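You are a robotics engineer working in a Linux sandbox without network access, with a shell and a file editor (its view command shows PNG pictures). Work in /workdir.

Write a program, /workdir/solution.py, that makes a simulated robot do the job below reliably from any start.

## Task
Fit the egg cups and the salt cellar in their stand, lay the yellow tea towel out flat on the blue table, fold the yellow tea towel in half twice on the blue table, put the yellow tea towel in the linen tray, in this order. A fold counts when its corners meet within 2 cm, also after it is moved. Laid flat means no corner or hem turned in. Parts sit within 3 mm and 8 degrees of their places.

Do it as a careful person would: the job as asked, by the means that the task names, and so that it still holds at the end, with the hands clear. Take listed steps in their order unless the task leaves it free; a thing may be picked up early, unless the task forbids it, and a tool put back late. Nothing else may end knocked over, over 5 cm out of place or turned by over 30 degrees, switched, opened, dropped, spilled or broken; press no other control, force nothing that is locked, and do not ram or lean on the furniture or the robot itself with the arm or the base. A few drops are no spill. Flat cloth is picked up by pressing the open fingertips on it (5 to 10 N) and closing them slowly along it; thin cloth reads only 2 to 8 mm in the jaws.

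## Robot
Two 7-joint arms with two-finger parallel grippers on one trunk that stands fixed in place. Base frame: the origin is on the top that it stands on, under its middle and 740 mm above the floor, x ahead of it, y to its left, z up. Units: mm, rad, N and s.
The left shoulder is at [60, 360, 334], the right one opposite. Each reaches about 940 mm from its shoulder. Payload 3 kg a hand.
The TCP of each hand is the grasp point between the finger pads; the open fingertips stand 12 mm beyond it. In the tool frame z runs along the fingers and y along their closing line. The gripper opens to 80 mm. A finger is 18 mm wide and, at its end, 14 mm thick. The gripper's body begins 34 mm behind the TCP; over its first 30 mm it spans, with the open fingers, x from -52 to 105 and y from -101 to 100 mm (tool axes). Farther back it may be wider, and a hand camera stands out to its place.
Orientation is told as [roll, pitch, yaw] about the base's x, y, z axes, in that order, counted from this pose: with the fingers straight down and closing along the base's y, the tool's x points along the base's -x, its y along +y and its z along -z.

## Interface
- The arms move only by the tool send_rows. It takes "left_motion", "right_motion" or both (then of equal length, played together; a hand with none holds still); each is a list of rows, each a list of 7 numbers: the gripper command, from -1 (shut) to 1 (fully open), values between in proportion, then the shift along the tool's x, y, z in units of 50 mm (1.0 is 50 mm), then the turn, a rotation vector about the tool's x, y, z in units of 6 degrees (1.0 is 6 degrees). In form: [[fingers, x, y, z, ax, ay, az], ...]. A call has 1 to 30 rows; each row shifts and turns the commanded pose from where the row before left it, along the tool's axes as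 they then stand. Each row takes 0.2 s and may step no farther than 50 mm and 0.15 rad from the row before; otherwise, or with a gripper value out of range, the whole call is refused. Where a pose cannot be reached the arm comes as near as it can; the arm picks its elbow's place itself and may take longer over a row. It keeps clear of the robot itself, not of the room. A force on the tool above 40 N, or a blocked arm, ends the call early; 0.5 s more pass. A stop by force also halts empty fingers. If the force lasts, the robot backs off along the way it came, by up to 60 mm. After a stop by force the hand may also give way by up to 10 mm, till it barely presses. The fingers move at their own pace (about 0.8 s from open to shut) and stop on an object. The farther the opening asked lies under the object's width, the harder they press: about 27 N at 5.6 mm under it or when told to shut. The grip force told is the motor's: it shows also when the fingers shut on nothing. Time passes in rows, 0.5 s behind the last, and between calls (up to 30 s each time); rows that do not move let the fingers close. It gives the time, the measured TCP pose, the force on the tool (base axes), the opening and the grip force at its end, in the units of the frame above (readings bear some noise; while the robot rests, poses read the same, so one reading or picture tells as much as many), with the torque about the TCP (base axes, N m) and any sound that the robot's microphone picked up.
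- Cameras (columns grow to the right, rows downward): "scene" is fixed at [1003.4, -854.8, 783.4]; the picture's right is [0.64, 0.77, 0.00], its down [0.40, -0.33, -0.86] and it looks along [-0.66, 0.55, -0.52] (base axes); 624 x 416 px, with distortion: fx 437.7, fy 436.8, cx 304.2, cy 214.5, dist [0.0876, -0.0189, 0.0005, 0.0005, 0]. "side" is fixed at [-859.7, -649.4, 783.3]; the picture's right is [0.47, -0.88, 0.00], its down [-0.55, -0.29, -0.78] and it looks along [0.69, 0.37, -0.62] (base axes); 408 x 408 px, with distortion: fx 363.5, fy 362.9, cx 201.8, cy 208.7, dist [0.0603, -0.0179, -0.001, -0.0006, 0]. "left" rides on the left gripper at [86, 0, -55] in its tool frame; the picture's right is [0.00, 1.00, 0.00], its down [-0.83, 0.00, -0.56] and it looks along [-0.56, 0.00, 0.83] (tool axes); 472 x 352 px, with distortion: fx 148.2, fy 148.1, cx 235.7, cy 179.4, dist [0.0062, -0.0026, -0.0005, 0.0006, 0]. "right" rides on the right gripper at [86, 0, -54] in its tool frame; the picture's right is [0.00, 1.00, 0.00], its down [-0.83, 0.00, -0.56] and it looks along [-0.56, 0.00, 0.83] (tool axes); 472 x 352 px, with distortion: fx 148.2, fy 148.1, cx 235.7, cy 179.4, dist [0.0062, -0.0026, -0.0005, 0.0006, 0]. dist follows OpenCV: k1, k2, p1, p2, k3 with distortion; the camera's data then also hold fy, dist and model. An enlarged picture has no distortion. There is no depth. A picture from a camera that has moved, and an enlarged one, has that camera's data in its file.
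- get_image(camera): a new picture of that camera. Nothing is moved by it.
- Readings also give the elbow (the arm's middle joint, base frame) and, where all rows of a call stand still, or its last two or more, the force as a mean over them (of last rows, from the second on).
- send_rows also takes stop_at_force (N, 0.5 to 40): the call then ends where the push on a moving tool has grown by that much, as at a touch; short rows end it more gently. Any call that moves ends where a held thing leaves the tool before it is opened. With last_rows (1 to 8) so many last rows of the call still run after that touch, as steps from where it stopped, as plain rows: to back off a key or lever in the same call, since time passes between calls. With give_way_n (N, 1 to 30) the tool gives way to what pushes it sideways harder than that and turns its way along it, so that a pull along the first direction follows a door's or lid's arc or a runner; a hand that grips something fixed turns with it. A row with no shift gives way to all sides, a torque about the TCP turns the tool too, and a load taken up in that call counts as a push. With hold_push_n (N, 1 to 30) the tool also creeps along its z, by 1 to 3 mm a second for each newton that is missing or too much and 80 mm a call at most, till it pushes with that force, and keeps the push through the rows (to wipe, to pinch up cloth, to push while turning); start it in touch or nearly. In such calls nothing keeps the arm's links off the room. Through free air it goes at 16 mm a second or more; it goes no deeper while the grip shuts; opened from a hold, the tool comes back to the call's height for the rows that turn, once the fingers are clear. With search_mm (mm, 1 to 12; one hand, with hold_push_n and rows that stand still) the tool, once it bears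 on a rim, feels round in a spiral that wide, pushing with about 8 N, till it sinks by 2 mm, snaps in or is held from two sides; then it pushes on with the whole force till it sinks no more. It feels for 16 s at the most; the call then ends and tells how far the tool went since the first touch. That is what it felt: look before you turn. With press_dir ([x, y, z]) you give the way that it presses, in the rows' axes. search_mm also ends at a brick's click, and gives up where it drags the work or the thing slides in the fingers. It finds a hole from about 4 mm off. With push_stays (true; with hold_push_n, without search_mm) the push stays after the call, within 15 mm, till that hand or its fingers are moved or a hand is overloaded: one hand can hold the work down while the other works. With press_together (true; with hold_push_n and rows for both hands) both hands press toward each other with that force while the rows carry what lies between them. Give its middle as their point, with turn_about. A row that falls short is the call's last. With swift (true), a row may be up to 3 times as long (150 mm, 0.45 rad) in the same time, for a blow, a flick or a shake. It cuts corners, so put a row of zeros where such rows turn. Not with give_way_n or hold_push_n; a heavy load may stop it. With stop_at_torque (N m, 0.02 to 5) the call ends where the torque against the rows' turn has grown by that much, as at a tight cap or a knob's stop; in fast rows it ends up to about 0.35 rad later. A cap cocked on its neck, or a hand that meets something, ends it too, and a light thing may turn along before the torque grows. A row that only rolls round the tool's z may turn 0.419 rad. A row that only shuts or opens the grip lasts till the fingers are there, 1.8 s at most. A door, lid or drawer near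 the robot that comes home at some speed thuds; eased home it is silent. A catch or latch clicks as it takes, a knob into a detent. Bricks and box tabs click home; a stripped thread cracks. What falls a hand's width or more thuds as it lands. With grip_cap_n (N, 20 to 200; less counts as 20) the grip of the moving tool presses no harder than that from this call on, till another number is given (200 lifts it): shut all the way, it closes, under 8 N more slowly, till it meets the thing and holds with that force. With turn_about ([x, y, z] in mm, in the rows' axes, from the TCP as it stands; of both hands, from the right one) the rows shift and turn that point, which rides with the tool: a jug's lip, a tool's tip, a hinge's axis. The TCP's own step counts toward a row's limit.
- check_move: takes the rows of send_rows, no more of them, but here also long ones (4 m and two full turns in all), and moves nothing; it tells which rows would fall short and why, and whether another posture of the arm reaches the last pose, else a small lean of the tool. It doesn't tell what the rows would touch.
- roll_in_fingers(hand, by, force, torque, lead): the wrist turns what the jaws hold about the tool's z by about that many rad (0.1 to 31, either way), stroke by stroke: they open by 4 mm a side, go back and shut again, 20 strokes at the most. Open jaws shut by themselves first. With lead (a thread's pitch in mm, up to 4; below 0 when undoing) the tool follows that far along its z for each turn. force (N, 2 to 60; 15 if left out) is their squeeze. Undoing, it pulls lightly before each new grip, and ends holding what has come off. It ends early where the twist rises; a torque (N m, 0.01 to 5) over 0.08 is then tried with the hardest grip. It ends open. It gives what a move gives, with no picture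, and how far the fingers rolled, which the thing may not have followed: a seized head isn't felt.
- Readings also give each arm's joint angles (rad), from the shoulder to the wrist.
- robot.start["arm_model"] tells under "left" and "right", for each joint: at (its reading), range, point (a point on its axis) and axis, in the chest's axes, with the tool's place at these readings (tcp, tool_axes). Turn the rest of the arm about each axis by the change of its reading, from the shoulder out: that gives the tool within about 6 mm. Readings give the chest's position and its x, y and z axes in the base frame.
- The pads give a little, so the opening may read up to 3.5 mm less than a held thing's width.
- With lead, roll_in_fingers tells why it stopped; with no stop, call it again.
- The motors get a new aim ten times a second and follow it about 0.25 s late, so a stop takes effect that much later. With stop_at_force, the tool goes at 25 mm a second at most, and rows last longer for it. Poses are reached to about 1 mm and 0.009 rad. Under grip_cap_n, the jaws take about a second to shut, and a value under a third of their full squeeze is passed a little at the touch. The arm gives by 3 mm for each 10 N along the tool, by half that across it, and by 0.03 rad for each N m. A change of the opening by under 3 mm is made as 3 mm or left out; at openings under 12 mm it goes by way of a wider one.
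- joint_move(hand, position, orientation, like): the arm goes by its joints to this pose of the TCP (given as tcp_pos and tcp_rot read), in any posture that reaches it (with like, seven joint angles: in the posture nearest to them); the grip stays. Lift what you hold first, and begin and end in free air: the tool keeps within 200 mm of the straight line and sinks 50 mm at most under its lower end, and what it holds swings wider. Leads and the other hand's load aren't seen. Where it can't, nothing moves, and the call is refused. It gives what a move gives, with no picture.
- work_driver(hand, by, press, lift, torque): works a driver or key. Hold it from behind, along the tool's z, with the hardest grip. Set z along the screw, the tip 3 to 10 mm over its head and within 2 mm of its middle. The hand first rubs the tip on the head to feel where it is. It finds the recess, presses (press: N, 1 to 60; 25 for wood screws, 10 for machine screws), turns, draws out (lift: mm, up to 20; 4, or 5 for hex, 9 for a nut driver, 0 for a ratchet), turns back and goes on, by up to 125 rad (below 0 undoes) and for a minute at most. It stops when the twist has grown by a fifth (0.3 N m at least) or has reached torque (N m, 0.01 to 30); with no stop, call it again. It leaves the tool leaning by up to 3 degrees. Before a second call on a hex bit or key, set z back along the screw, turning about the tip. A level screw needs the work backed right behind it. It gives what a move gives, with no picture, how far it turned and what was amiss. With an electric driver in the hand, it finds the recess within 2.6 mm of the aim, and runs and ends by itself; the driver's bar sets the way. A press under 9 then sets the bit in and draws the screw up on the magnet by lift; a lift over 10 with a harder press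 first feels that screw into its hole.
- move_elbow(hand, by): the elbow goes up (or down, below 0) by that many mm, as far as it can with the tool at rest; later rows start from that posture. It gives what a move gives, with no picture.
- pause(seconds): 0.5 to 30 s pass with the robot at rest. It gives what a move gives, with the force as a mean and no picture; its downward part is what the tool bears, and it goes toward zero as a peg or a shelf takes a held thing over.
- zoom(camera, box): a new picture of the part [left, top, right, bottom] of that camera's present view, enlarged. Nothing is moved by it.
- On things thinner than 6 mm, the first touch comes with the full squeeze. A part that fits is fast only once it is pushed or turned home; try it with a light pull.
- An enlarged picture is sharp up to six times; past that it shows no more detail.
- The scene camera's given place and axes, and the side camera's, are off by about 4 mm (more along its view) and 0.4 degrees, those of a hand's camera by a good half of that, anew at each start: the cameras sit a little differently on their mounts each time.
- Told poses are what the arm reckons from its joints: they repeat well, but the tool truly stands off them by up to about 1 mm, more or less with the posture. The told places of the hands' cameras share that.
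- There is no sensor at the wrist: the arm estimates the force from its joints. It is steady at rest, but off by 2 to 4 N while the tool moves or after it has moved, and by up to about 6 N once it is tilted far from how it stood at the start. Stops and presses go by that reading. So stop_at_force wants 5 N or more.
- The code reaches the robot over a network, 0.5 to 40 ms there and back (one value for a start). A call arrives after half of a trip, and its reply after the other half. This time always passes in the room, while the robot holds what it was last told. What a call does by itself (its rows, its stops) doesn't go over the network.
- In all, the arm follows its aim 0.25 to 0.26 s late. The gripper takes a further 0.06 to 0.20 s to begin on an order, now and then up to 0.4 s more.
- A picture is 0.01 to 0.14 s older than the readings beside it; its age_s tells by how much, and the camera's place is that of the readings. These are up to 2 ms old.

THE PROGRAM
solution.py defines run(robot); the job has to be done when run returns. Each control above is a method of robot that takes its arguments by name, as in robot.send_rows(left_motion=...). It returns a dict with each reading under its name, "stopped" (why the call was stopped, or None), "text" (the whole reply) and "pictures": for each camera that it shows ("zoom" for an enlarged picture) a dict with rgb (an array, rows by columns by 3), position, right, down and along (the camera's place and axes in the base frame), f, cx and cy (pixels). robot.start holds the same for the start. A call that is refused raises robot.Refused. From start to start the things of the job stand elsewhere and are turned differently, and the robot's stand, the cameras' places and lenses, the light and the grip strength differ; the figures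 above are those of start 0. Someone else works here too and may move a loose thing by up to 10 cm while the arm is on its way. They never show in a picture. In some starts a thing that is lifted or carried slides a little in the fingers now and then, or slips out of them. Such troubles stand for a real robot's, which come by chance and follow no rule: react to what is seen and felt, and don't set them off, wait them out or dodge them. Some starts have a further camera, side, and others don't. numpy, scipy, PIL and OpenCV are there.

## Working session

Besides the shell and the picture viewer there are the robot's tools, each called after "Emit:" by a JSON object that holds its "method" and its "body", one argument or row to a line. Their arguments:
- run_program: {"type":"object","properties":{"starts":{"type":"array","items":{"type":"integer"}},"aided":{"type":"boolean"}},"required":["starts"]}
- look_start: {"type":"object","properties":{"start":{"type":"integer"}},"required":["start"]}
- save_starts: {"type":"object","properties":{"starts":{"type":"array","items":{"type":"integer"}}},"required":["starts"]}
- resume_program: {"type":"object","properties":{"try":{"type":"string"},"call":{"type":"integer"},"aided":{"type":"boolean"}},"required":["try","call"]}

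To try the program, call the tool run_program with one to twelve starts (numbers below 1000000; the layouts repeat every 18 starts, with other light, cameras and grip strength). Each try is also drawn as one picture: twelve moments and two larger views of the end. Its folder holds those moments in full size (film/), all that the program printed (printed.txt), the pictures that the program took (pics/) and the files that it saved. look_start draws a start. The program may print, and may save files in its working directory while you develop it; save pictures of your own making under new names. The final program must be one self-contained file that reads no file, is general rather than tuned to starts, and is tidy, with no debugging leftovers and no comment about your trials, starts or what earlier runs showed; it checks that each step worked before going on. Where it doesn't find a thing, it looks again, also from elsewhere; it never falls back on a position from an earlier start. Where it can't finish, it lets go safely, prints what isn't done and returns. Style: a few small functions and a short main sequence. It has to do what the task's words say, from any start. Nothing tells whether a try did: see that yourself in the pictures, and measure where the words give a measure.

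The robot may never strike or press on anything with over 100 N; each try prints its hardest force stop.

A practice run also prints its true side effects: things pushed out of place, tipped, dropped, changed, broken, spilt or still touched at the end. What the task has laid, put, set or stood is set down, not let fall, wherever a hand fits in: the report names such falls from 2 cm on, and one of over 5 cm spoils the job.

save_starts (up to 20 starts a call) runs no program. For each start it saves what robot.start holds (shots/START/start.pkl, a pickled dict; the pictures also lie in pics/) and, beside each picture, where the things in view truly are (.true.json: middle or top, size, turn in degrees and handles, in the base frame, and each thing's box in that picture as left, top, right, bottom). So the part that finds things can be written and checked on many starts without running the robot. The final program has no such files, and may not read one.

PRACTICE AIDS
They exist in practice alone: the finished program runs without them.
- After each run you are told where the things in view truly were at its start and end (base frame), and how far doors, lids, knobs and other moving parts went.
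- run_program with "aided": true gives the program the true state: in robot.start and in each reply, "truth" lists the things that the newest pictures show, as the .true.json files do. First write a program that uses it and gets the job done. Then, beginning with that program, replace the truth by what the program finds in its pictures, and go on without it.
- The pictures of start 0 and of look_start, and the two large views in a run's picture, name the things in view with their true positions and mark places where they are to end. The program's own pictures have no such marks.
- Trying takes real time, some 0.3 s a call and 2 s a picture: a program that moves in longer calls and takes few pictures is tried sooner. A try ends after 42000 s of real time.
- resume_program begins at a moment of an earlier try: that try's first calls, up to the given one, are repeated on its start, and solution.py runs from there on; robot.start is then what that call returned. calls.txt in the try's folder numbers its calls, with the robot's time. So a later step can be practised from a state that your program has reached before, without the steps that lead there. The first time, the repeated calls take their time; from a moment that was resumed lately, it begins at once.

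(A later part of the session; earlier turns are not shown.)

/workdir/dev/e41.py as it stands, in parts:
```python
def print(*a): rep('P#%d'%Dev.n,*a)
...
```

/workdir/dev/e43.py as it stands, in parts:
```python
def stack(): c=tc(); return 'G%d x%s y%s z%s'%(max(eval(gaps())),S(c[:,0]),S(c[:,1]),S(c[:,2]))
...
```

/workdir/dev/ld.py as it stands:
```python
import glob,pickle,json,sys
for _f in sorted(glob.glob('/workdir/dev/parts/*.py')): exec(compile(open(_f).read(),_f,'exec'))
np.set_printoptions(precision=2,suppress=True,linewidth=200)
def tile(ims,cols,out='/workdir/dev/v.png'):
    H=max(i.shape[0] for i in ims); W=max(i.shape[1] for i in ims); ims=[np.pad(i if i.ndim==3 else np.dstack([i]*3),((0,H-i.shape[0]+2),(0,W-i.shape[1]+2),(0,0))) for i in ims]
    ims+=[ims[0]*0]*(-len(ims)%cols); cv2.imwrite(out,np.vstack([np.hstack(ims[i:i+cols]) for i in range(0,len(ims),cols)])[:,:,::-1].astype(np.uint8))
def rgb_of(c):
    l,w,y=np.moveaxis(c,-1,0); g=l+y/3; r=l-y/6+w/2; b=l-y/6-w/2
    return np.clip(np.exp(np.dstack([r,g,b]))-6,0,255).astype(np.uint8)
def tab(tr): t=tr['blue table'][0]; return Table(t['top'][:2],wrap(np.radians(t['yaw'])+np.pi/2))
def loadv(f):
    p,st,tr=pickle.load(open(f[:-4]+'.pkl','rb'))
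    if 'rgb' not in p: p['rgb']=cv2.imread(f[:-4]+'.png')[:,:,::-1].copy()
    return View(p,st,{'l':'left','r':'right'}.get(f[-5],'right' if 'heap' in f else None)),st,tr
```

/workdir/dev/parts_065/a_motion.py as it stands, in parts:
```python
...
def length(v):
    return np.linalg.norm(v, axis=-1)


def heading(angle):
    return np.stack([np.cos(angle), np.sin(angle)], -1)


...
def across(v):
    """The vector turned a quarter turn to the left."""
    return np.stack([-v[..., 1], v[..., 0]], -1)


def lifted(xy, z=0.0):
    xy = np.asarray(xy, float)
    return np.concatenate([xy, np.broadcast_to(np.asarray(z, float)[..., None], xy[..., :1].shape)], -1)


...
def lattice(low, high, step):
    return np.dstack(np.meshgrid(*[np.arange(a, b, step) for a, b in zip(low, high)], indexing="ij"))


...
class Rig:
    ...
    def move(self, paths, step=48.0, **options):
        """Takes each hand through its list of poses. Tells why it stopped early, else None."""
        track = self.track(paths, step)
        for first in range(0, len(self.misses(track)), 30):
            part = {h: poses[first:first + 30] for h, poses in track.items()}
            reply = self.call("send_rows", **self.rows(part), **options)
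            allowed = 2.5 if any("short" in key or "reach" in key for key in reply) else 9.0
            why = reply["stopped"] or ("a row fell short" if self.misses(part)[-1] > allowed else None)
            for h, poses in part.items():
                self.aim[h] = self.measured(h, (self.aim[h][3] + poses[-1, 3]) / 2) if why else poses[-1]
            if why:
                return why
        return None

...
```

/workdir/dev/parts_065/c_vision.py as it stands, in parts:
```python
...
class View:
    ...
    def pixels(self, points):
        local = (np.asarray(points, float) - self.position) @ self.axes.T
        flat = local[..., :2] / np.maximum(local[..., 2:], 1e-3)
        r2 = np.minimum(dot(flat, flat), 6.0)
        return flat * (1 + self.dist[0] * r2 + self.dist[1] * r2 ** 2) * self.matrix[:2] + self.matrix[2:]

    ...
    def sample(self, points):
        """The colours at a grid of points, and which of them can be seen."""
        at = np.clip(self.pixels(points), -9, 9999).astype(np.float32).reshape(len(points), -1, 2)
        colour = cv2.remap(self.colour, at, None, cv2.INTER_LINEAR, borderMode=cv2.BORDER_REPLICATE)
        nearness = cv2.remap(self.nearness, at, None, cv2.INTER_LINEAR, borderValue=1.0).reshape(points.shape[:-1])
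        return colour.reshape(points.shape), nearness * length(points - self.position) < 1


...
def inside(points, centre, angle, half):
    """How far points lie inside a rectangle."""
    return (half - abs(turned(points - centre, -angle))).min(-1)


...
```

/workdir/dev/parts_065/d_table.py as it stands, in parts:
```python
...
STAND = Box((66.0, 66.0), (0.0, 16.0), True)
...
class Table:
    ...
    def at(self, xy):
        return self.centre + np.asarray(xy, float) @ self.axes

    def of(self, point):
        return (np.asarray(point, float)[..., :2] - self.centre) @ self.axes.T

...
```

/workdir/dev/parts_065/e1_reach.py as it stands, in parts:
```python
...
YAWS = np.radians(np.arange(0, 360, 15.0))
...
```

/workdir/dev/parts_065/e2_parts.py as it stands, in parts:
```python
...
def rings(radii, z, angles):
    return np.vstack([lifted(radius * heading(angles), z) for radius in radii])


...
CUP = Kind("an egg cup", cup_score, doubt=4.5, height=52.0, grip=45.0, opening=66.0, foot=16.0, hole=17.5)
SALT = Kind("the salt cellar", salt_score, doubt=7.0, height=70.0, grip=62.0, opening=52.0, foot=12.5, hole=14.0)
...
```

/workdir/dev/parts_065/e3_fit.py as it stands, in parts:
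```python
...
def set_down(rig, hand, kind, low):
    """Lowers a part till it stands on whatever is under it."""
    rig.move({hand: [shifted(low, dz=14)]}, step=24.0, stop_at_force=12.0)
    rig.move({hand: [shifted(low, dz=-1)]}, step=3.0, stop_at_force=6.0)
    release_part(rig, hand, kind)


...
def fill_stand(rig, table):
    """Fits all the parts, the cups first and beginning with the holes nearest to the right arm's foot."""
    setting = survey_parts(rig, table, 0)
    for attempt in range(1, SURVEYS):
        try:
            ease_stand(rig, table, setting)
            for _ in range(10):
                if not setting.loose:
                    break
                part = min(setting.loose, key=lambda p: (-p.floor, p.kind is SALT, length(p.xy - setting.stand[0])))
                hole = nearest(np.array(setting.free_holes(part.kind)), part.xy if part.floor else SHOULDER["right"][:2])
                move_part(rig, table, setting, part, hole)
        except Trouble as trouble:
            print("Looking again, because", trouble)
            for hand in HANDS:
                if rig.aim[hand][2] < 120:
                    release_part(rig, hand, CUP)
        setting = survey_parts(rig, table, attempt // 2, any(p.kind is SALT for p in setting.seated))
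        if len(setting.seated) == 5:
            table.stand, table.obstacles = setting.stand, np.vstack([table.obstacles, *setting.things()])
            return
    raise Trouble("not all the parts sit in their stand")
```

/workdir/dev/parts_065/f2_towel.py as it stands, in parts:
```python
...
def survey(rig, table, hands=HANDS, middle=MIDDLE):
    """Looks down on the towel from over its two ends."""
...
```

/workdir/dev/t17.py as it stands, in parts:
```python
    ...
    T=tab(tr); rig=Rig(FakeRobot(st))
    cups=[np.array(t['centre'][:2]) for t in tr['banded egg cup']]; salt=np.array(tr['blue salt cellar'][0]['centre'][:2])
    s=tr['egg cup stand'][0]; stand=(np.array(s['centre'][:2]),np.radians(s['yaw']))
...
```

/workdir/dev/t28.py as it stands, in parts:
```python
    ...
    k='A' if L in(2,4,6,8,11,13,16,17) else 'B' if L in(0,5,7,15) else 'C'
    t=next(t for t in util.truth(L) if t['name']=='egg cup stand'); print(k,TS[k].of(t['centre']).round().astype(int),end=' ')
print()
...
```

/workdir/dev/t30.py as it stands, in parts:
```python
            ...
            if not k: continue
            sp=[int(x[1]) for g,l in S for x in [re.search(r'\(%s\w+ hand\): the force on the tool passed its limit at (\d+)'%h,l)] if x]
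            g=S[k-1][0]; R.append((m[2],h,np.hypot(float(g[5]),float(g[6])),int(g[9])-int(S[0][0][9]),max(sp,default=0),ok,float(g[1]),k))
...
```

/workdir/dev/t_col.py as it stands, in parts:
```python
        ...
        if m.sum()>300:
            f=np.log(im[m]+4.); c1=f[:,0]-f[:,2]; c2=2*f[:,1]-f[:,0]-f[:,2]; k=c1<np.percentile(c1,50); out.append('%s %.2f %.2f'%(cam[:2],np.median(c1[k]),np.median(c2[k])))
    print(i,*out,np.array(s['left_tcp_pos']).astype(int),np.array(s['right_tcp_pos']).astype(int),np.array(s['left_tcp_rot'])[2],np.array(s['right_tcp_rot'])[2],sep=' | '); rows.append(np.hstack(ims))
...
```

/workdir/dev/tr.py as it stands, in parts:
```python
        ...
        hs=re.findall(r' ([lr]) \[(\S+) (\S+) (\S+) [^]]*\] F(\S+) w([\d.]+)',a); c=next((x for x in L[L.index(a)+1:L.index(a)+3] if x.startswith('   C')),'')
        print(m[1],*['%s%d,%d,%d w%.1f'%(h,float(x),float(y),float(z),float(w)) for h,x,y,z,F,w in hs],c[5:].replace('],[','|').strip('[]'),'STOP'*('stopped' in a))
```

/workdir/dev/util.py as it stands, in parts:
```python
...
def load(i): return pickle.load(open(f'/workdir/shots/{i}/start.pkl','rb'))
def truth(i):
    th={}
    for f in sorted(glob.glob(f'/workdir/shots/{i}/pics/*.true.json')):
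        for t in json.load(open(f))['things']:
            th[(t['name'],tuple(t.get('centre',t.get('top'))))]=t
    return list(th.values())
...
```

```bash
cd /workdir/dev; f() { grep -E "^#($2) " ../runs/065_start$1/log.txt | sed -E 's/the force on the tool passed its limit at//; s/\(the read.*//; s/send_rows //; s/ t [0-9.]+//; s/ F\[[^]]*\]//g' | cut -c1-${3:-330}; echo; }; f 174 '489|49[04]'; f 169 '42[5-8]|432' 260; grep -E '^>>|^REP' ../runs/065_start169/log.txt | grep -A8 'P#413' | cut -c1-60 | tr '\n' ' '; echo; sed -n '/P#908/,$p' ../runs/065_start168/log.txt | grep -E '^tray|^REP|stopped|NO WAY' | sed -E 's/.*stopped/stopped/' | cut -c1-130
```

```text
#489 l [209.3 169.3 54.9 -94.3 5.0 -0.4] w4.4/27.2 q[0.28,0.45,0.07,2.33,0.05,0.29,-2.14] e[262,297,583] r [190.0 -40.6 56.6 85.5 5.2 -0.3] w4.2/18.6 q[0.82,0.45,0.06,2.28,-0.27,0.45,0.4] e[201,-203,583] 
#490 l [-60.4 196.5 30.6 -95.1 -0.6 -4.4] w4.4/26.9 q[-0.14,0.23,0.08,2.86,0.22,0.12,-2.72] e[212,375,622] r [-69.7 -16.0 34.6 84.8 0.5 4.7] w4.2/18.6 q[1.18,0.69,0.12,1.93,-0.27,0.47,0.81] e[152,-112,526]  ('right hand out of reach, approached as far as the arm can', "row 18 (row 18: the arm would meet the robot's body; short b
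#494 l [-59.3 196.3 28.0 -95.1 -0.2 -4.6] w4.4/27.1 q[-0.13,0.24,0.09,2.85,0.28,0.11,-2.77] e[216,374,621] r [-69.6 -15.8 34.7 84.8 0.5 4.7] w4.2/18.8 q[1.18,0.69,0.12,1.93,-0.27,0.47,0.8] e[152,-112,526]  ('right hand out of reach, approached as far as the arm can', "row 1 (row 1: the arm would meet the robot's body; short by 1

#425 s66__l
#426 s67__r
#427 r [230.7 -260.5 330.2 89.9 -5.2 -25.4] w39.7/0.1 q[0.7,-0.61,-0.09,2.61,-0.03,1.59,-0.15] e[-22,-438,640] 
#428 l [347.7 -136.8 133.0 -93.5 -0.2 0.1] w50.4/0.1 q[0.11,1.16,1.2,1.58,-1.13,1.24,-0.88] e[351,251,435]  ('left hand out of reach, approached as far as the arm can', 'row 11 (row 11: the arm would meet the other arm; short by 12.0 mm and 0.0 rad)')
#432 l [348.5 -136.4 132.8 -93.5 -0.1 0.1] w50.4/0.0 q[0.11,1.16,1.2,1.57,-1.13,1.24,-0.88] e[351,251,434]  ('left hand out of reach, approached as far as the arm can', 'row 1 (row 1: the arm would meet the other arm; short by 13.0 mm and 0.0 rad)')

REP P#413 Beginning again with the towel, because the first  >> drop_towel >> empty_tray >> towel_in_tray >> travel >> see_tray >> travel REP intray 0 0 >> slide_tray 
REP P#908 Beginning again with the towel, because the towel slipped out of the fingers
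tray [6,89,83] err [2.2,0.3,-0.6]
REP intray 0 0
tray [6,89,83] err [3.0,0.4,-0.7]
tray [170,511,0] err [-5.9,1.0,-0.1]
REP tray #926 [176,510,0]
REP sv#931 A0.27
REP e14 a130
REP ptip l2.9/18
REP e2 a106
REP CAP
tray [170,511,0] err [-6.5,0.7,0.1]
stopped in row 1 (left hand): the force on the tool changed by as much as was asked; the c
tray [177,511,0] err [0.5,1.0,0.1]
stopped in row 1 (left hand): the force on the tool changed by as much as was asked; the c
tray [171,511,-1] err [-6.1,0.7,-0.3]
stopped in row 1 (left hand): the force on the tool changed by as much as was asked; the c
tray [170,510,-1] err [-6.4,0.5,-0.3]
stopped in row 1 (left hand): the force on the tool changed by as much as was asked; the c
tray [171,511,0] err [-6.1,0.7,0.1]
stopped in row 1 (left hand): the force on the tool changed by as much as was asked; the c
REP P#982 The job is not done: the tray cannot be brought to its place
REP END #987 0.23 top 64 [166,168,125,70] [166,125,168,70,235,86] t 1473
```

```bash
cd /workdir/dev; cat > t31.py <<'E'
from ld import *
import sys,glob,re,pickle,util
for s in sys.argv[2:]:
    R=f'/workdir/runs/{sys.argv[1]}_start{s}/'; T=tab({t['name']:[t] for t in util.truth(int(s)%18)}); last=None; print('==',s)
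    for m in re.finditer(r'^#(\d+) (s\d+_\S*)$|^REP (P#.*|PARTS.*|seat.*|set_down.*|survey.*|!.*)$',open(R+'log.txt').read(),re.M):
        if m[3]:
            print('  ',m[3][:90].replace('Looking again, because ',''))
            if m[3].startswith('PARTS'): break
            continue
        tr=pickle.load(open(R+m[2]+'.pkl','rb'))[2]
        P=[('%s%d,%d,%d'%(n[0] if n[1]!='l' else 's',*T.of(t['centre']),t['centre'][2]),np.array(t['centre'])) for n in('egg cup stand','banded egg cup','blue salt cellar') for t in tr.get(n,[])]
        new=[n for n,p in P if last is None or min(length(p-q) for _,q in last)>6]; last=P if last is None else last+P
        if new: print(m[1],m[2][4:14],*new)
        if 'tray' in m[2]: break
E
python3 t31.py 065 171 172 176
```

```text
== 171
3 survey_par e284,-375,8 b-82,-473,26 b59,-476,26 b144,-359,26 b2,-269,26 s188,-180,35
   survey #3 t10 True stand [-4,-2] seated 0 loose c0 c2 c1 c1 s3
17 refit_stan e290,-351,8
27 refit_stan b263,-403,113
30 seat_part_ b265,-400,52
35 refit_stan b265,-400,34
   seat #35 l p0.2 1 off 1 z34
49 refit_stan b338,-376,114
52 seat_part_ b338,-376,52
57 refit_stan b339,-376,34
   seat #57 l p0.4 2 off 2 z34
   set_down #72 l [200,-50]
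76 look_close b197,-53,26
84 refit_stan b239,-324,115
87 seat_part_ b238,-324,53
92 refit_stan b238,-324,34
   seat #92 l p0.0 3 off 1 z34
   P#102 the part is not in the fingers
107 survey_par b-127,-428,26
   survey #120 t181 False stand [-3,-2] seated 3 loose s1
131 refit_stan s292,-352,123
134 seat_part_ s291,-350,62
139 refit_stan s290,-351,43
   seat #139 l p0.0 4 off 1 z43
   survey #155 t261 False stand [-3,-2] seated 4 loose
   survey #170 t311 False stand [-3,-1] seated 4 loose
   PARTS FAILED
== 172
3 survey_par e229,-413,8 b-42,-520,26 b113,-402,26 b299,-103,26 b127,-267,26 s206,-200,35
   survey #3 t10 True stand [-1,-1] seated 0 loose c1 c3 c0 c2 s2
   set_down #31 l [180,-40]
35 look_close b186,-38,26
   set_down #46 l [290,30]
   P#47 no arm can get at an egg cup
51 survey_par b296,30,26
   survey #56 t104 True stand [-1,-1] seated 0 loose c5 c0 c6 c9 s3
   P#66 no arm can get at an egg cup
   survey #76 t163 True stand [-1,-2] seated 0 loose c3 c6 c0 c9 s3
   P#86 no arm can get at an egg cup
   survey #96 t225 True stand [-1,-2] seated 0 loose c3 c0 c6 c8 s3
   PARTS FAILED
== 176
3 survey_par e234,-413,8 b166,-168,26 b68,-352,26 b251,-103,26 b89,-241,26 s250,-282,35
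   survey #3 t9 True stand [-1,0] seated 0 loose c1 c2 c1 c2 s1
   set_down #18 l [150,-20]
21 refit_stan s147,-21,35
31 refit_stan e280,-296,8
   P#31 the stand is no longer where it was
   survey #34 t65 True stand [1,1] seated 0 loose c1 c2 c2 c1 s346
   P#38 the salt cellar is no longer where it was
   survey #43 t92 True stand [1,1] seated 0 loose c1 c2 c1 c2 s345
   P#47 the salt cellar is no longer where it was
   survey #52 t122 True stand [1,2] seated 0 loose c1 c2 c2 c1 s346
   PARTS FAILED
```

```bash
cd /workdir/dev; sed -n '/set_down #31/,/P#66/p' ../runs/065_start172/log.txt | grep -E '^options|^eased|NO WAY|check|^REP|^>> (move|ease)' | cut -c1-200; python3 t31.py 065 174 | head -24;  python3 t31.py 051 147 149 151 152 155 | grep -vE 'seat|refit' | cut -c1-120
```

```text
REP set_down #31 l [180,-40]
>> move_part
options [('l', np.float64(0.0), 0, 0, False), ('l', np.float64(0.2), 4, 3, False), ('l', np.float64(0.2), 4, 3, False), ('l', np.float64(0.4), 7, 6, False), ('l', np.float64(0.4), 10, 6, False), ('r',
REP set_down #46 l [290,30]
>> move_part
options [('l', np.float64(0.6), 14, 12, False), ('l', np.float64(0.8), 16, 15, False), ('l', np.float64(0.4), 23, 8, False), ('l', np.float64(0.6), 18, 16, False), ('r', np.float64(0.4), 18, 8, False)
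NO WAY
NO WAY
REP P#47 Looking again, because no arm can get at an egg cup
REP survey #56 t104 True stand [-1,-1] seated 0 loose c5 c0 c6 c9 s3
>> ease_stand
NO WAY
eased 0.0
>> move_part
options [('l', np.float64(0.6), 13, 11, False), ('l', np.float64(0.4), 21, 8, False), ('l', np.float64(0.8), 16, 14, False), ('r', np.float64(0.4), 18, 8, False), ('l', np.float64(0.6), 18, 16, False)
NO WAY
NO WAY
REP P#66 Looking again, because no arm can get at an egg cup
== 174
3 survey_par e292,-391,8 b29,-391,26 b153,-267,26 b122,-402,26 b-50,-240,26 s221,-253,35
   survey #3 t10 True stand [0,1] seated 0 loose c3 c4 c4 c3 s1
   set_down #18 l [200,-50]
21 refit_stan s199,-46,35
31 refit_stan e304,-361,8
42 refit_stan b276,-413,113
45 seat_part_ b278,-410,53
50 refit_stan b277,-409,34
   seat #50 l p0.2 1 off 2 z34
62 refit_stan b353,-387,114
65 seat_part_ b354,-386,52
70 refit_stan b354,-386,34
   seat #70 l p0.0 2 off 1 z34
83 refit_stan b257,-335,113
86 seat_part_ b254,-333,53
91 refit_stan b255,-334,34
   seat #91 l p0.4 3 off 1 z34
   P#98 the part is not in the fingers
101 survey_par b-24,-143,19
   survey #114 t176 False stand [3,2] seated 3 loose s1
126 refit_stan s306,-357,123
129 seat_part_ s304,-360,60
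134 refit_stan s304,-360,43
== 147
3 survey_par e265,-398,8 b57,-354,26 b305,-156,26 b77,-470,26 b-107,-219,26 s261,-56,35
   P#17 the stand is no longer where it was
   P#126 the part is not in the fingers
129 survey_par s190,-47,14
   P#140 the part is not in the fingers
   P#153 the part is not in the fingers
   P#167 the part is not in the fingers
   P#181 the part is not in the fingers
   P#202 the part is not in the fingers
   P#212 The job is not done: not all the parts sit in their stand
== 149
3 survey_par e265,-342,8 b-31,-490,26 b121,-362,26 b205,-204,26 b4,-401,26 s-74,-122,35
   P#47 the part is not in the fingers
50 survey_par b79,-383,19
   P#68 an egg cup is no longer where it was
   P#89 an egg cup is no longer where it was
   P#110 an egg cup is no longer where it was
   P#132 an egg cup is no longer where it was
   P#154 an egg cup is no longer where it was
   P#175 an egg cup is no longer where it was
   P#192 The job is not done: not all the parts sit in their stand
== 151
3 survey_par e235,-309,8 b-12,-420,26 b77,-301,26 b193,-126,26 b92,-392,26 s265,-90,35
   P#66 the part is not in the fingers
69 survey_par b188,-72,19
   P#218 The job is not done: not all the parts sit in their stand
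== 152
3 survey_par e272,-336,8 b316,-79,26 b136,-261,26 b123,-569,26 b153,-468,26 s127,-366,35
   P#133 the part is not in the fingers
137 survey_par s194,-317,24
   P#144 the part is not in the fingers
   P#155 the part is not in the fingers
   P#166 the part is not in the fingers
   P#175 the part is not in the fingers
   P#184 the part is not in the fingers
   P#193 the part is not in the fingers
   P#195 The job is not done: not all the parts sit in their stand
== 155
3 survey_par e252,-438,8 b46,-385,26 b234,-292,26 b-7,-482,26 b138,-282,26 s210,-137,35
   P#12 the part is not in the fingers
14 survey_par b213,-443,35
   P#88 an egg cup is no longer where it was
   P#107 the part is not in the fingers
   P#126 the part is not in the fingers
   P#145 the part is not in the fingers
   P#164 the part is not in the fingers
   P#183 the part is not in the fingers
   P#195 The job is not done: not all the parts sit in their stand
```

```bash
cd /workdir/dev; cat ld.py; cat > t32.py <<'E'
from ld import *
import glob,pickle
ims=[]
for r,n in (('051_start147','blue salt cellar'),('051_start149','banded egg cup'),('051_start151','banded egg cup'),('051_start152','blue salt cellar'),('065_start174','banded egg cup'),('051_start155','banded egg cup')):
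    k=0; shown=0
    for f in sorted(glob.glob(f'/workdir/runs/{r}/s*_r.png')+glob.glob(f'/workdir/runs/{r}/s*_l.png'),key=lambda f:int(f.split('/s')[-1].split('_')[0])):
        if 'survey_p' not in f and 'look_c' not in f: continue
        v,st,tr=loadv(f); t=[t for t in tr.get(n,[]) if t['centre'][2]<25 or (r.endswith('155') and t['centre'][2]==35)]
        if not t: continue
        if not shown: print(r,t[0]); shown=1
        c=np.array(t[0]['centre']); u=v.pixels(c); w=v.matrix[0]*55/length(c-v.position)
        if not v.sample(c[None,None])[1][0,0]: continue
        im=cv2.imread(f); ims.append(cv2.resize(cv2.getRectSubPix(im,(int(2*w),int(2*w)),tuple(u)),(150,150),interpolation=cv2.INTER_CUBIC)); k+=1
        if k==4: break
    ims+=[np.zeros((150,150,3),np.uint8)]*(4-k)
cv2.imwrite('v.png',np.vstack([np.hstack(ims[i:i+8]) for i in range(0,24,8)]))
E
python3 t32.py
```

```text
import glob,pickle,json,sys
for _f in sorted(glob.glob('/workdir/dev/parts/*.py')): exec(compile(open(_f).read(),_f,'exec'))
np.set_printoptions(precision=2,suppress=True,linewidth=200)
def tile(ims,cols,out='/workdir/dev/v.png'):
    H=max(i.shape[0] for i in ims); W=max(i.shape[1] for i in ims); ims=[np.pad(i if i.ndim==3 else np.dstack([i]*3),((0,H-i.shape[0]+2),(0,W-i.shape[1]+2),(0,0))) for i in ims]
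    ims+=[ims[0]*0]*(-len(ims)%cols); cv2.imwrite(out,np.vstack([np.hstack(ims[i:i+cols]) for i in range(0,len(ims),cols)])[:,:,::-1].astype(np.uint8))
def rgb_of(c):
    l,w,y=np.moveaxis(c,-1,0); g=l+y/3; r=l-y/6+w/2; b=l-y/6-w/2
    return np.clip(np.exp(np.dstack([r,g,b]))-6,0,255).astype(np.uint8)
def tab(tr): t=tr['blue table'][0]; return Table(t['top'][:2],wrap(np.radians(t['yaw'])+np.pi/2))
def loadv(f):
    p,st,tr=pickle.load(open(f[:-4]+'.pkl','rb'))
    if 'rgb' not in p: p['rgb']=cv2.imread(f[:-4]+'.png')[:,:,::-1].copy()
    return View(p,st,{'l':'left','r':'right'}.get(f[-5],'right' if 'heap' in f else None)),st,tr
051_start147 {'name': 'blue salt cellar', 'centre': [391.0, 37.0, 14.0], 'size': [29.0, 29.0, 70.0], 'yaw': 43.0, 'tilt': 95, 'foot_top_z': [-7.0, 35.0]}
051_start149 {'name': 'banded egg cup', 'centre': [75.0, -194.0, 19.0], 'size': [46.0, 43.0, 52.0], 'yaw': -86.0, 'tilt': 83, 'foot_top_z': [-14.0, 53.0]}
051_start151 {'name': 'banded egg cup', 'centre': [372.0, -51.0, 19.0], 'size': [46.0, 43.0, 52.0], 'yaw': -54.0, 'tilt': 83, 'foot_top_z': [-14.0, 53.0]}
051_start152 {'name': 'blue salt cellar', 'centre': [404.0, -417.0, 24.0], 'size': [29.0, 29.0, 70.0], 'yaw': 55.0, 'tilt': 119, 'foot_top_z': [-10.0, 57.0]}
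065_start174 {'name': 'banded egg cup', 'centre': [171.0, 121.0, 19.0], 'size': [46.0, 43.0, 52.0], 'yaw': -103.0, 'tilt': 83, 'foot_top_z': [-14.0, 53.0]}
051_start155 {'name': 'banded egg cup', 'centre': [423.0, -543.0, 35.0], 'size': [46.0, 43.0, 52.0], 'yaw': -3.0, 'tilt': 83, 'foot_top_z': [2.0, 69.0]}
```

View /workdir/dev/v.png

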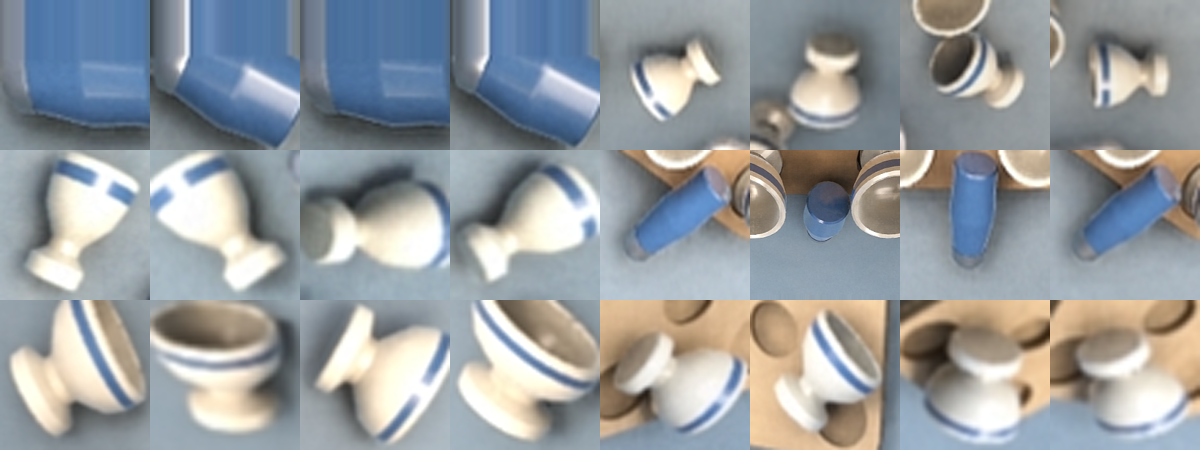

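```bash
cd /workdir/dev; cat > fallen.py <<'E'
class Hull:
    """Where in space the colour of a kind of part shows in all the views, for finding one that lies on its side."""

    def __init__(self, kind, views):
        self.kind, self.views = kind, views
        self.bare = [np.percentile(view.colour[..., 1], 20) for view in views]

    def filled(self, points, tint):
        shares, counts = 1.0, 0
        for view, bare in zip(self.views, self.bare):
            colour, seen = view.sample(points)
            share = np.clip(np.minimum(colour[..., 1] - bare - tint[0], tint[1] + bare - colour[..., 1]) / 0.16 + 0.5, 0, 1)
            shares, counts = np.minimum(shares, np.where(seen, share, 1.0)), counts + seen
        return shares * (counts > 1)

    def scores(self, poses):
        """How well it fits in poses: its middle, the heading from its foot to its top, and the rise of that."""
        turn, rise = poses[:, 3], poses[:, 4]
        axis = lifted(heading(turn) * np.cos(rise)[:, None], np.sin(rise))
        side = lifted(across(heading(turn)))
        frames = np.stack([side, np.cross(axis, side), axis], 1)
        def mean(local, tint=self.kind.tint):
            return self.filled(poses[:, None, :3] + (local - [0, 0, self.kind.height / 2]) @ frames, tint).mean(-1)
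        angles = np.arange(6) * np.pi / 3
        inner = np.vstack([rings([r - 5], z, angles) for z, r in self.kind.outline])
        outer = np.vstack([rings([r + 6], z, angles) for z, r in self.kind.outline] + [rings([8], z, angles) for z in (-7, self.kind.outline[-1][0] + 11)])
        score = mean(inner) - mean(outer)
        return score + 0.15 * (mean(rings([3], 65, angles), CAP_TINT) - 1) if self.kind is SALT else score

    def refine(self, guess):
        scale = np.array([4.0, 4.0, 4.0, 0.2, 0.15])
        best = optimize.minimize(lambda v: -self.scores((v * scale)[None])[0], guess / scale, method="Nelder-Mead",
                                 options={"initial_simplex": guess / scale + np.eye(6, 5), "xatol": 0.1, "fatol": 0.005})
        return -best.fun, best.x * scale

    def find(self, grid):
        """The poses in which such a part lies, with their scores"""
        points = grid[self.filled(grid, self.kind.tint) > 0.5]
        if not len(points): return []
        kinds = [(turn, self.kind.rise) for turn in YAWS]
        poses = np.array([(*point, *way) for point in points for way in kinds])
        scores = np.concatenate([self.scores(part) for part in np.array_split(poses, len(poses) // 20000 + 1)])
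        found = []
        while scores.max() > 0.3:
            best = poses[scores.argmax()]
            found.append(self.refine(best)+(scores.max(),))
            scores[length(poses[:, :2] - best[:2]) < 40] = 0
        return found
CUP.outline=((3,16),(11,9),(22,14),(31,19.5),(39,22)); CUP.tint=(.25,.85); CUP.rise=.12
SALT.outline=((4,12.5),(16,14),(29,14.5),(42,14),(54,12)); SALT.tint=(-3,-.2); SALT.rise=-.08
CAP_TINT=(.08,.6)
E
cat > t33.py <<'E'
from ld import *
import re,time
exec(open('fallen.py').read())
for r in ('051_start147','051_start149','051_start151','051_start152','051_start155','065_start174','065_start171','065_start172','065_start176'):
    R=f'/workdir/runs/{r}/'; L=open(R+'log.txt').read(); L=L[L.index('P#'):].split('PARTS')[0]
    fs=re.findall(r'^#\d+ (s\d+_survey_parts_r)$',L,re.M); V=[]
    for f in fs:
        v,st,tr=loadv(R+f+'.png')
        if all(length(v.position-w.position)>60 for w in V): V.append(v); TR=tr
        if len(V)==3: break
    T=tab({t['name']:[t] for t in __import__('util').truth(int(r[-3:])%18)}); print('==',r,len(V))
    for kind,n in((CUP,'banded egg cup'),(SALT,'blue salt cellar')):
        t0=time.time(); H=Hull(kind,V); g=T.at(lattice((-260,-615),(370,200),5.)); g=lifted(g,(19 if kind is CUP else 14)+16*(inside(g,np.array(TR['egg cup stand'][0]['centre'][:2]),np.radians(TR['egg cup stand'][0]['yaw']),STAND.half)>0))
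        for s,p,s0 in H.find(g)[:4]:
            t=min(TR[n],key=lambda t:length(np.array(t['centre'])-p[:3])); print('  ',n[-4:],'%.2f %.2f'%(s,s0),'err',(p[:3]-t['centre']).round().astype(int),'turn %d rise %d'%tuple(np.degrees(p[3:])),'true tilt',t.get('tilt'),'yaw',t['yaw'])
    print('   bare',np.round(H.bare,2),'%.1fs'%(time.time()-t0))
E
python3 t33.py
```

```text
== 051_start147 3
    cup 0.43 0.40 err [ 24 -15   1] turn 225 rise 11 true tilt 0 yaw 174.0
    cup 0.42 0.37 err [-23 -14   2] turn 273 rise 9 true tilt 0 yaw -146.0
    cup 0.40 0.35 err [17  5  1] turn 289 rise 7 true tilt 0 yaw -146.0
    cup 0.43 0.35 err [-326  -53  -13] turn 90 rise 10 true tilt 0 yaw 174.0
   bare [-0.18 -0.2  -0.18] 0.0s
== 051_start149 3
    cup 0.47 0.41 err [111  16   2] turn 289 rise 5 true tilt 0 yaw 160.0
    cup 0.40 0.38 err [ 36 -53   1] turn 346 rise 12 true tilt 0 yaw 160.0
    cup 0.43 0.37 err [ 88 -34   3] turn 46 rise 3 true tilt 0 yaw 160.0
    cup 0.43 0.36 err [31 25  1] turn 234 rise 7 true tilt 0 yaw 160.0
   bare [-0.1  -0.11 -0.1 ] 0.0s
== 051_start151 3
    cup 0.41 0.40 err [88 14  1] turn 224 rise 11 true tilt 0 yaw 155.0
    cup 0.50 0.36 err [65 11  3] turn 207 rise 5 true tilt 0 yaw -20.0
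    cup 0.40 0.33 err [ -5 -22   0] turn 316 rise 6 true tilt 0 yaw -20.0
    cup 0.36 0.33 err [ 12 -21   1] turn 0 rise 10 true tilt 0 yaw 155.0
   bare [-0.16 -0.17 -0.16] 0.0s
== 051_start152 3
    cup 0.52 0.44 err [ 7 -9  4] turn 141 rise 20 true tilt 0 yaw 69.0
    cup 0.41 0.40 err [  4 -21   1] turn 104 rise 7 true tilt 0 yaw 168.0
    cup 0.46 0.37 err [  9 -16   7] turn 336 rise 4 true tilt 0 yaw 50.0
    cup 0.44 0.37 err [-30  14   3] turn 70 rise 5 true tilt 0 yaw 168.0
   llar 0.66 0.51 err [14 -9  3] turn 318 rise 8 true tilt 119 yaw 55.0
   bare [-0.15 -0.17 -0.14] 0.1s
== 051_start155 3
    cup 0.51 0.42 err [-23  20   3] turn 109 rise 12 true tilt 83 yaw -3.0
    cup 0.39 0.38 err [ 37 -22   0] turn 150 rise 9 true tilt 83 yaw -3.0
    cup 0.42 0.37 err [64 43 -1] turn 136 rise 5 true tilt 83 yaw -3.0
    cup 0.49 0.36 err [-2 -3  1] turn 6 rise -2 true tilt 0 yaw -128.0
   bare [-0.27 -0.28 -0.26] 0.0s
== 065_start174 3
    cup 0.48 0.41 err [-11  -2  -1] turn 287 rise 16 true tilt 83 yaw -103.0
    cup 0.44 0.40 err [  2 -13  -1] turn 159 rise 1 true tilt 0 yaw 163.0
    cup 0.44 0.39 err [30  0 -1] turn 299 rise 13 true tilt 83 yaw -103.0
    cup 0.42 0.38 err [-11  -5   0] turn 297 rise 13 true tilt 0 yaw 21.0
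   bare [-0.13 -0.14 -0.14] 0.0s
== 065_start171 3
    cup 0.44 0.39 err [-15   5  -3] turn 89 rise 14 true tilt 0 yaw -177.0
    cup 0.49 0.38 err [ 67 -14   6] turn 164 rise 6 true tilt 0 yaw 1.0
    cup 0.45 0.38 err [-2 -9  6] turn 155 rise -6 true tilt 0 yaw 31.0
    cup 0.39 0.36 err [-20   5  -1] turn 35 rise 15 true tilt 0 yaw 1.0
   bare [-0.27 -0.29 -0.28] 0.0s
== 065_start172 3
    cup 0.41 0.37 err [-192 -156   10] turn 302 rise 7 true tilt 0 yaw 52.0
    cup 0.38 0.36 err [-226 -193    9] turn 197 rise 6 true tilt 0 yaw 52.0
    cup 0.41 0.34 err [241 -86   8] turn 276 rise 10 true tilt 0 yaw 114.0
    cup 0.33 0.32 err [-245 -131    6] turn 174 rise 14 true tilt 0 yaw 52.0
   bare [-0.21 -0.23 -0.22] 0.0s
== 065_start176 2
    cup 0.53 0.48 err [-8  3 -5] turn 167 rise 5 true tilt 0 yaw 96.0
    cup 0.55 0.47 err [-14  -3  -3] turn 92 rise 10 true tilt 0 yaw -158.0
    cup 0.51 0.47 err [5 6 5] turn 46 rise 5 true tilt 0 yaw -55.0
    cup 0.50 0.45 err [10  3 -5] turn 30 rise 6 true tilt 0 yaw 6.0
   bare [-0.11 -0.13] 0.0s
```

```bash
cd /workdir/dev; cat > t34.py <<'E'
from ld import *
import re
ims=[]
for r in ('051_start149','051_start151','051_start152','051_start155','065_start174'):
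    R=f'/workdir/runs/{r}/'; L=open(R+'log.txt').read(); L=L[L.index('P#'):].split('PARTS')[0]
    fs=re.findall(r'^#\d+ (s\d+_survey_parts_r)$',L,re.M); V=[]
    for f in fs:
        v,st,tr=loadv(R+f+'.png')
        if all(length(v.position-w.position)>60 for w in V): V.append(v)
        else: continue
        t=[t for n in('banded egg cup','blue salt cellar') for t in tr[n] if t['tilt']>30]
        if not t: continue
        c=np.array(t[0]['centre']); col,seen=v.sample(c[None,None]); ring=v.sample(lifted(c[:2]+55*heading(YAWS))[None])[0][0]
        print(r[-3:],v.position.round(),seen[0,0],col[0,0],np.median(ring,0),'bare',np.percentile(v.colour[...,1],20).round(2))
        if r[-3:]=='149': ims.append(cv2.resize(cv2.imread(R+f+'.png')[:,:,::-1],(472,352)))
        if len(V)==3: break
tile(ims,3)
E
python3 t34.py
```

```text
149 [255. -16. 435.] True [5.44 0.22 0.06] [ 5.12 -0.07  0.03] bare -0.1
149 [ 449. -290.  435.] True [5.36 0.23 0.04] [ 4.97 -0.13  0.03] bare -0.11
149 [-179.  -46.  435.] True [ 4.84 -0.33 -0.02] [ 5.   -0.06  0.02] bare -0.1
151 [255. -16. 434.] True [5.52 0.11 0.07] [ 5.24 -0.11  0.04] bare -0.16
151 [ 450. -290.  435.] True [5.51 0.14 0.07] [ 5.21 -0.15  0.04] bare -0.17
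151 [-179.  -45.  434.] True [5.28 0.16 0.04] [ 5.2  -0.15  0.04] bare -0.16
152 [ 446. -271.  434.] True [ 5.   -0.71  0.03] [ 5.3  -0.1   0.01] bare -0.15
152 [ 444. -454.  435.] True [ 4.93 -0.67  0.03] [ 5.19 -0.1   0.02] bare -0.17
152 [354. -96. 435.] True [ 4.88 -0.63  0.02] [ 5.19 -0.11  0.02] bare -0.14
155 [ 446. -274.  434.] True [5.36 0.09 0.03] [ 5.19 -0.01  0.03] bare -0.27
155 [ 359. -619.  435.] True [5.54 0.03 0.02] [5.19 0.26 0.04] bare -0.28
155 [133.  29. 435.] True [5.25 0.05 0.02] [ 5.09 -0.07  0.03] bare -0.26
174 [232.  -4. 434.] True [5.47 0.19 0.04] [ 5.12 -0.12  0.02] bare -0.13
174 [ 443. -264.  434.] True [5.52 0.07 0.05] [ 5.15 -0.14  0.03] bare -0.14
174 [-217.  -78.  434.] False [ 3.79 -0.08 -0.13] [ 4.49 -0.12 -0.05] bare -0.14
```

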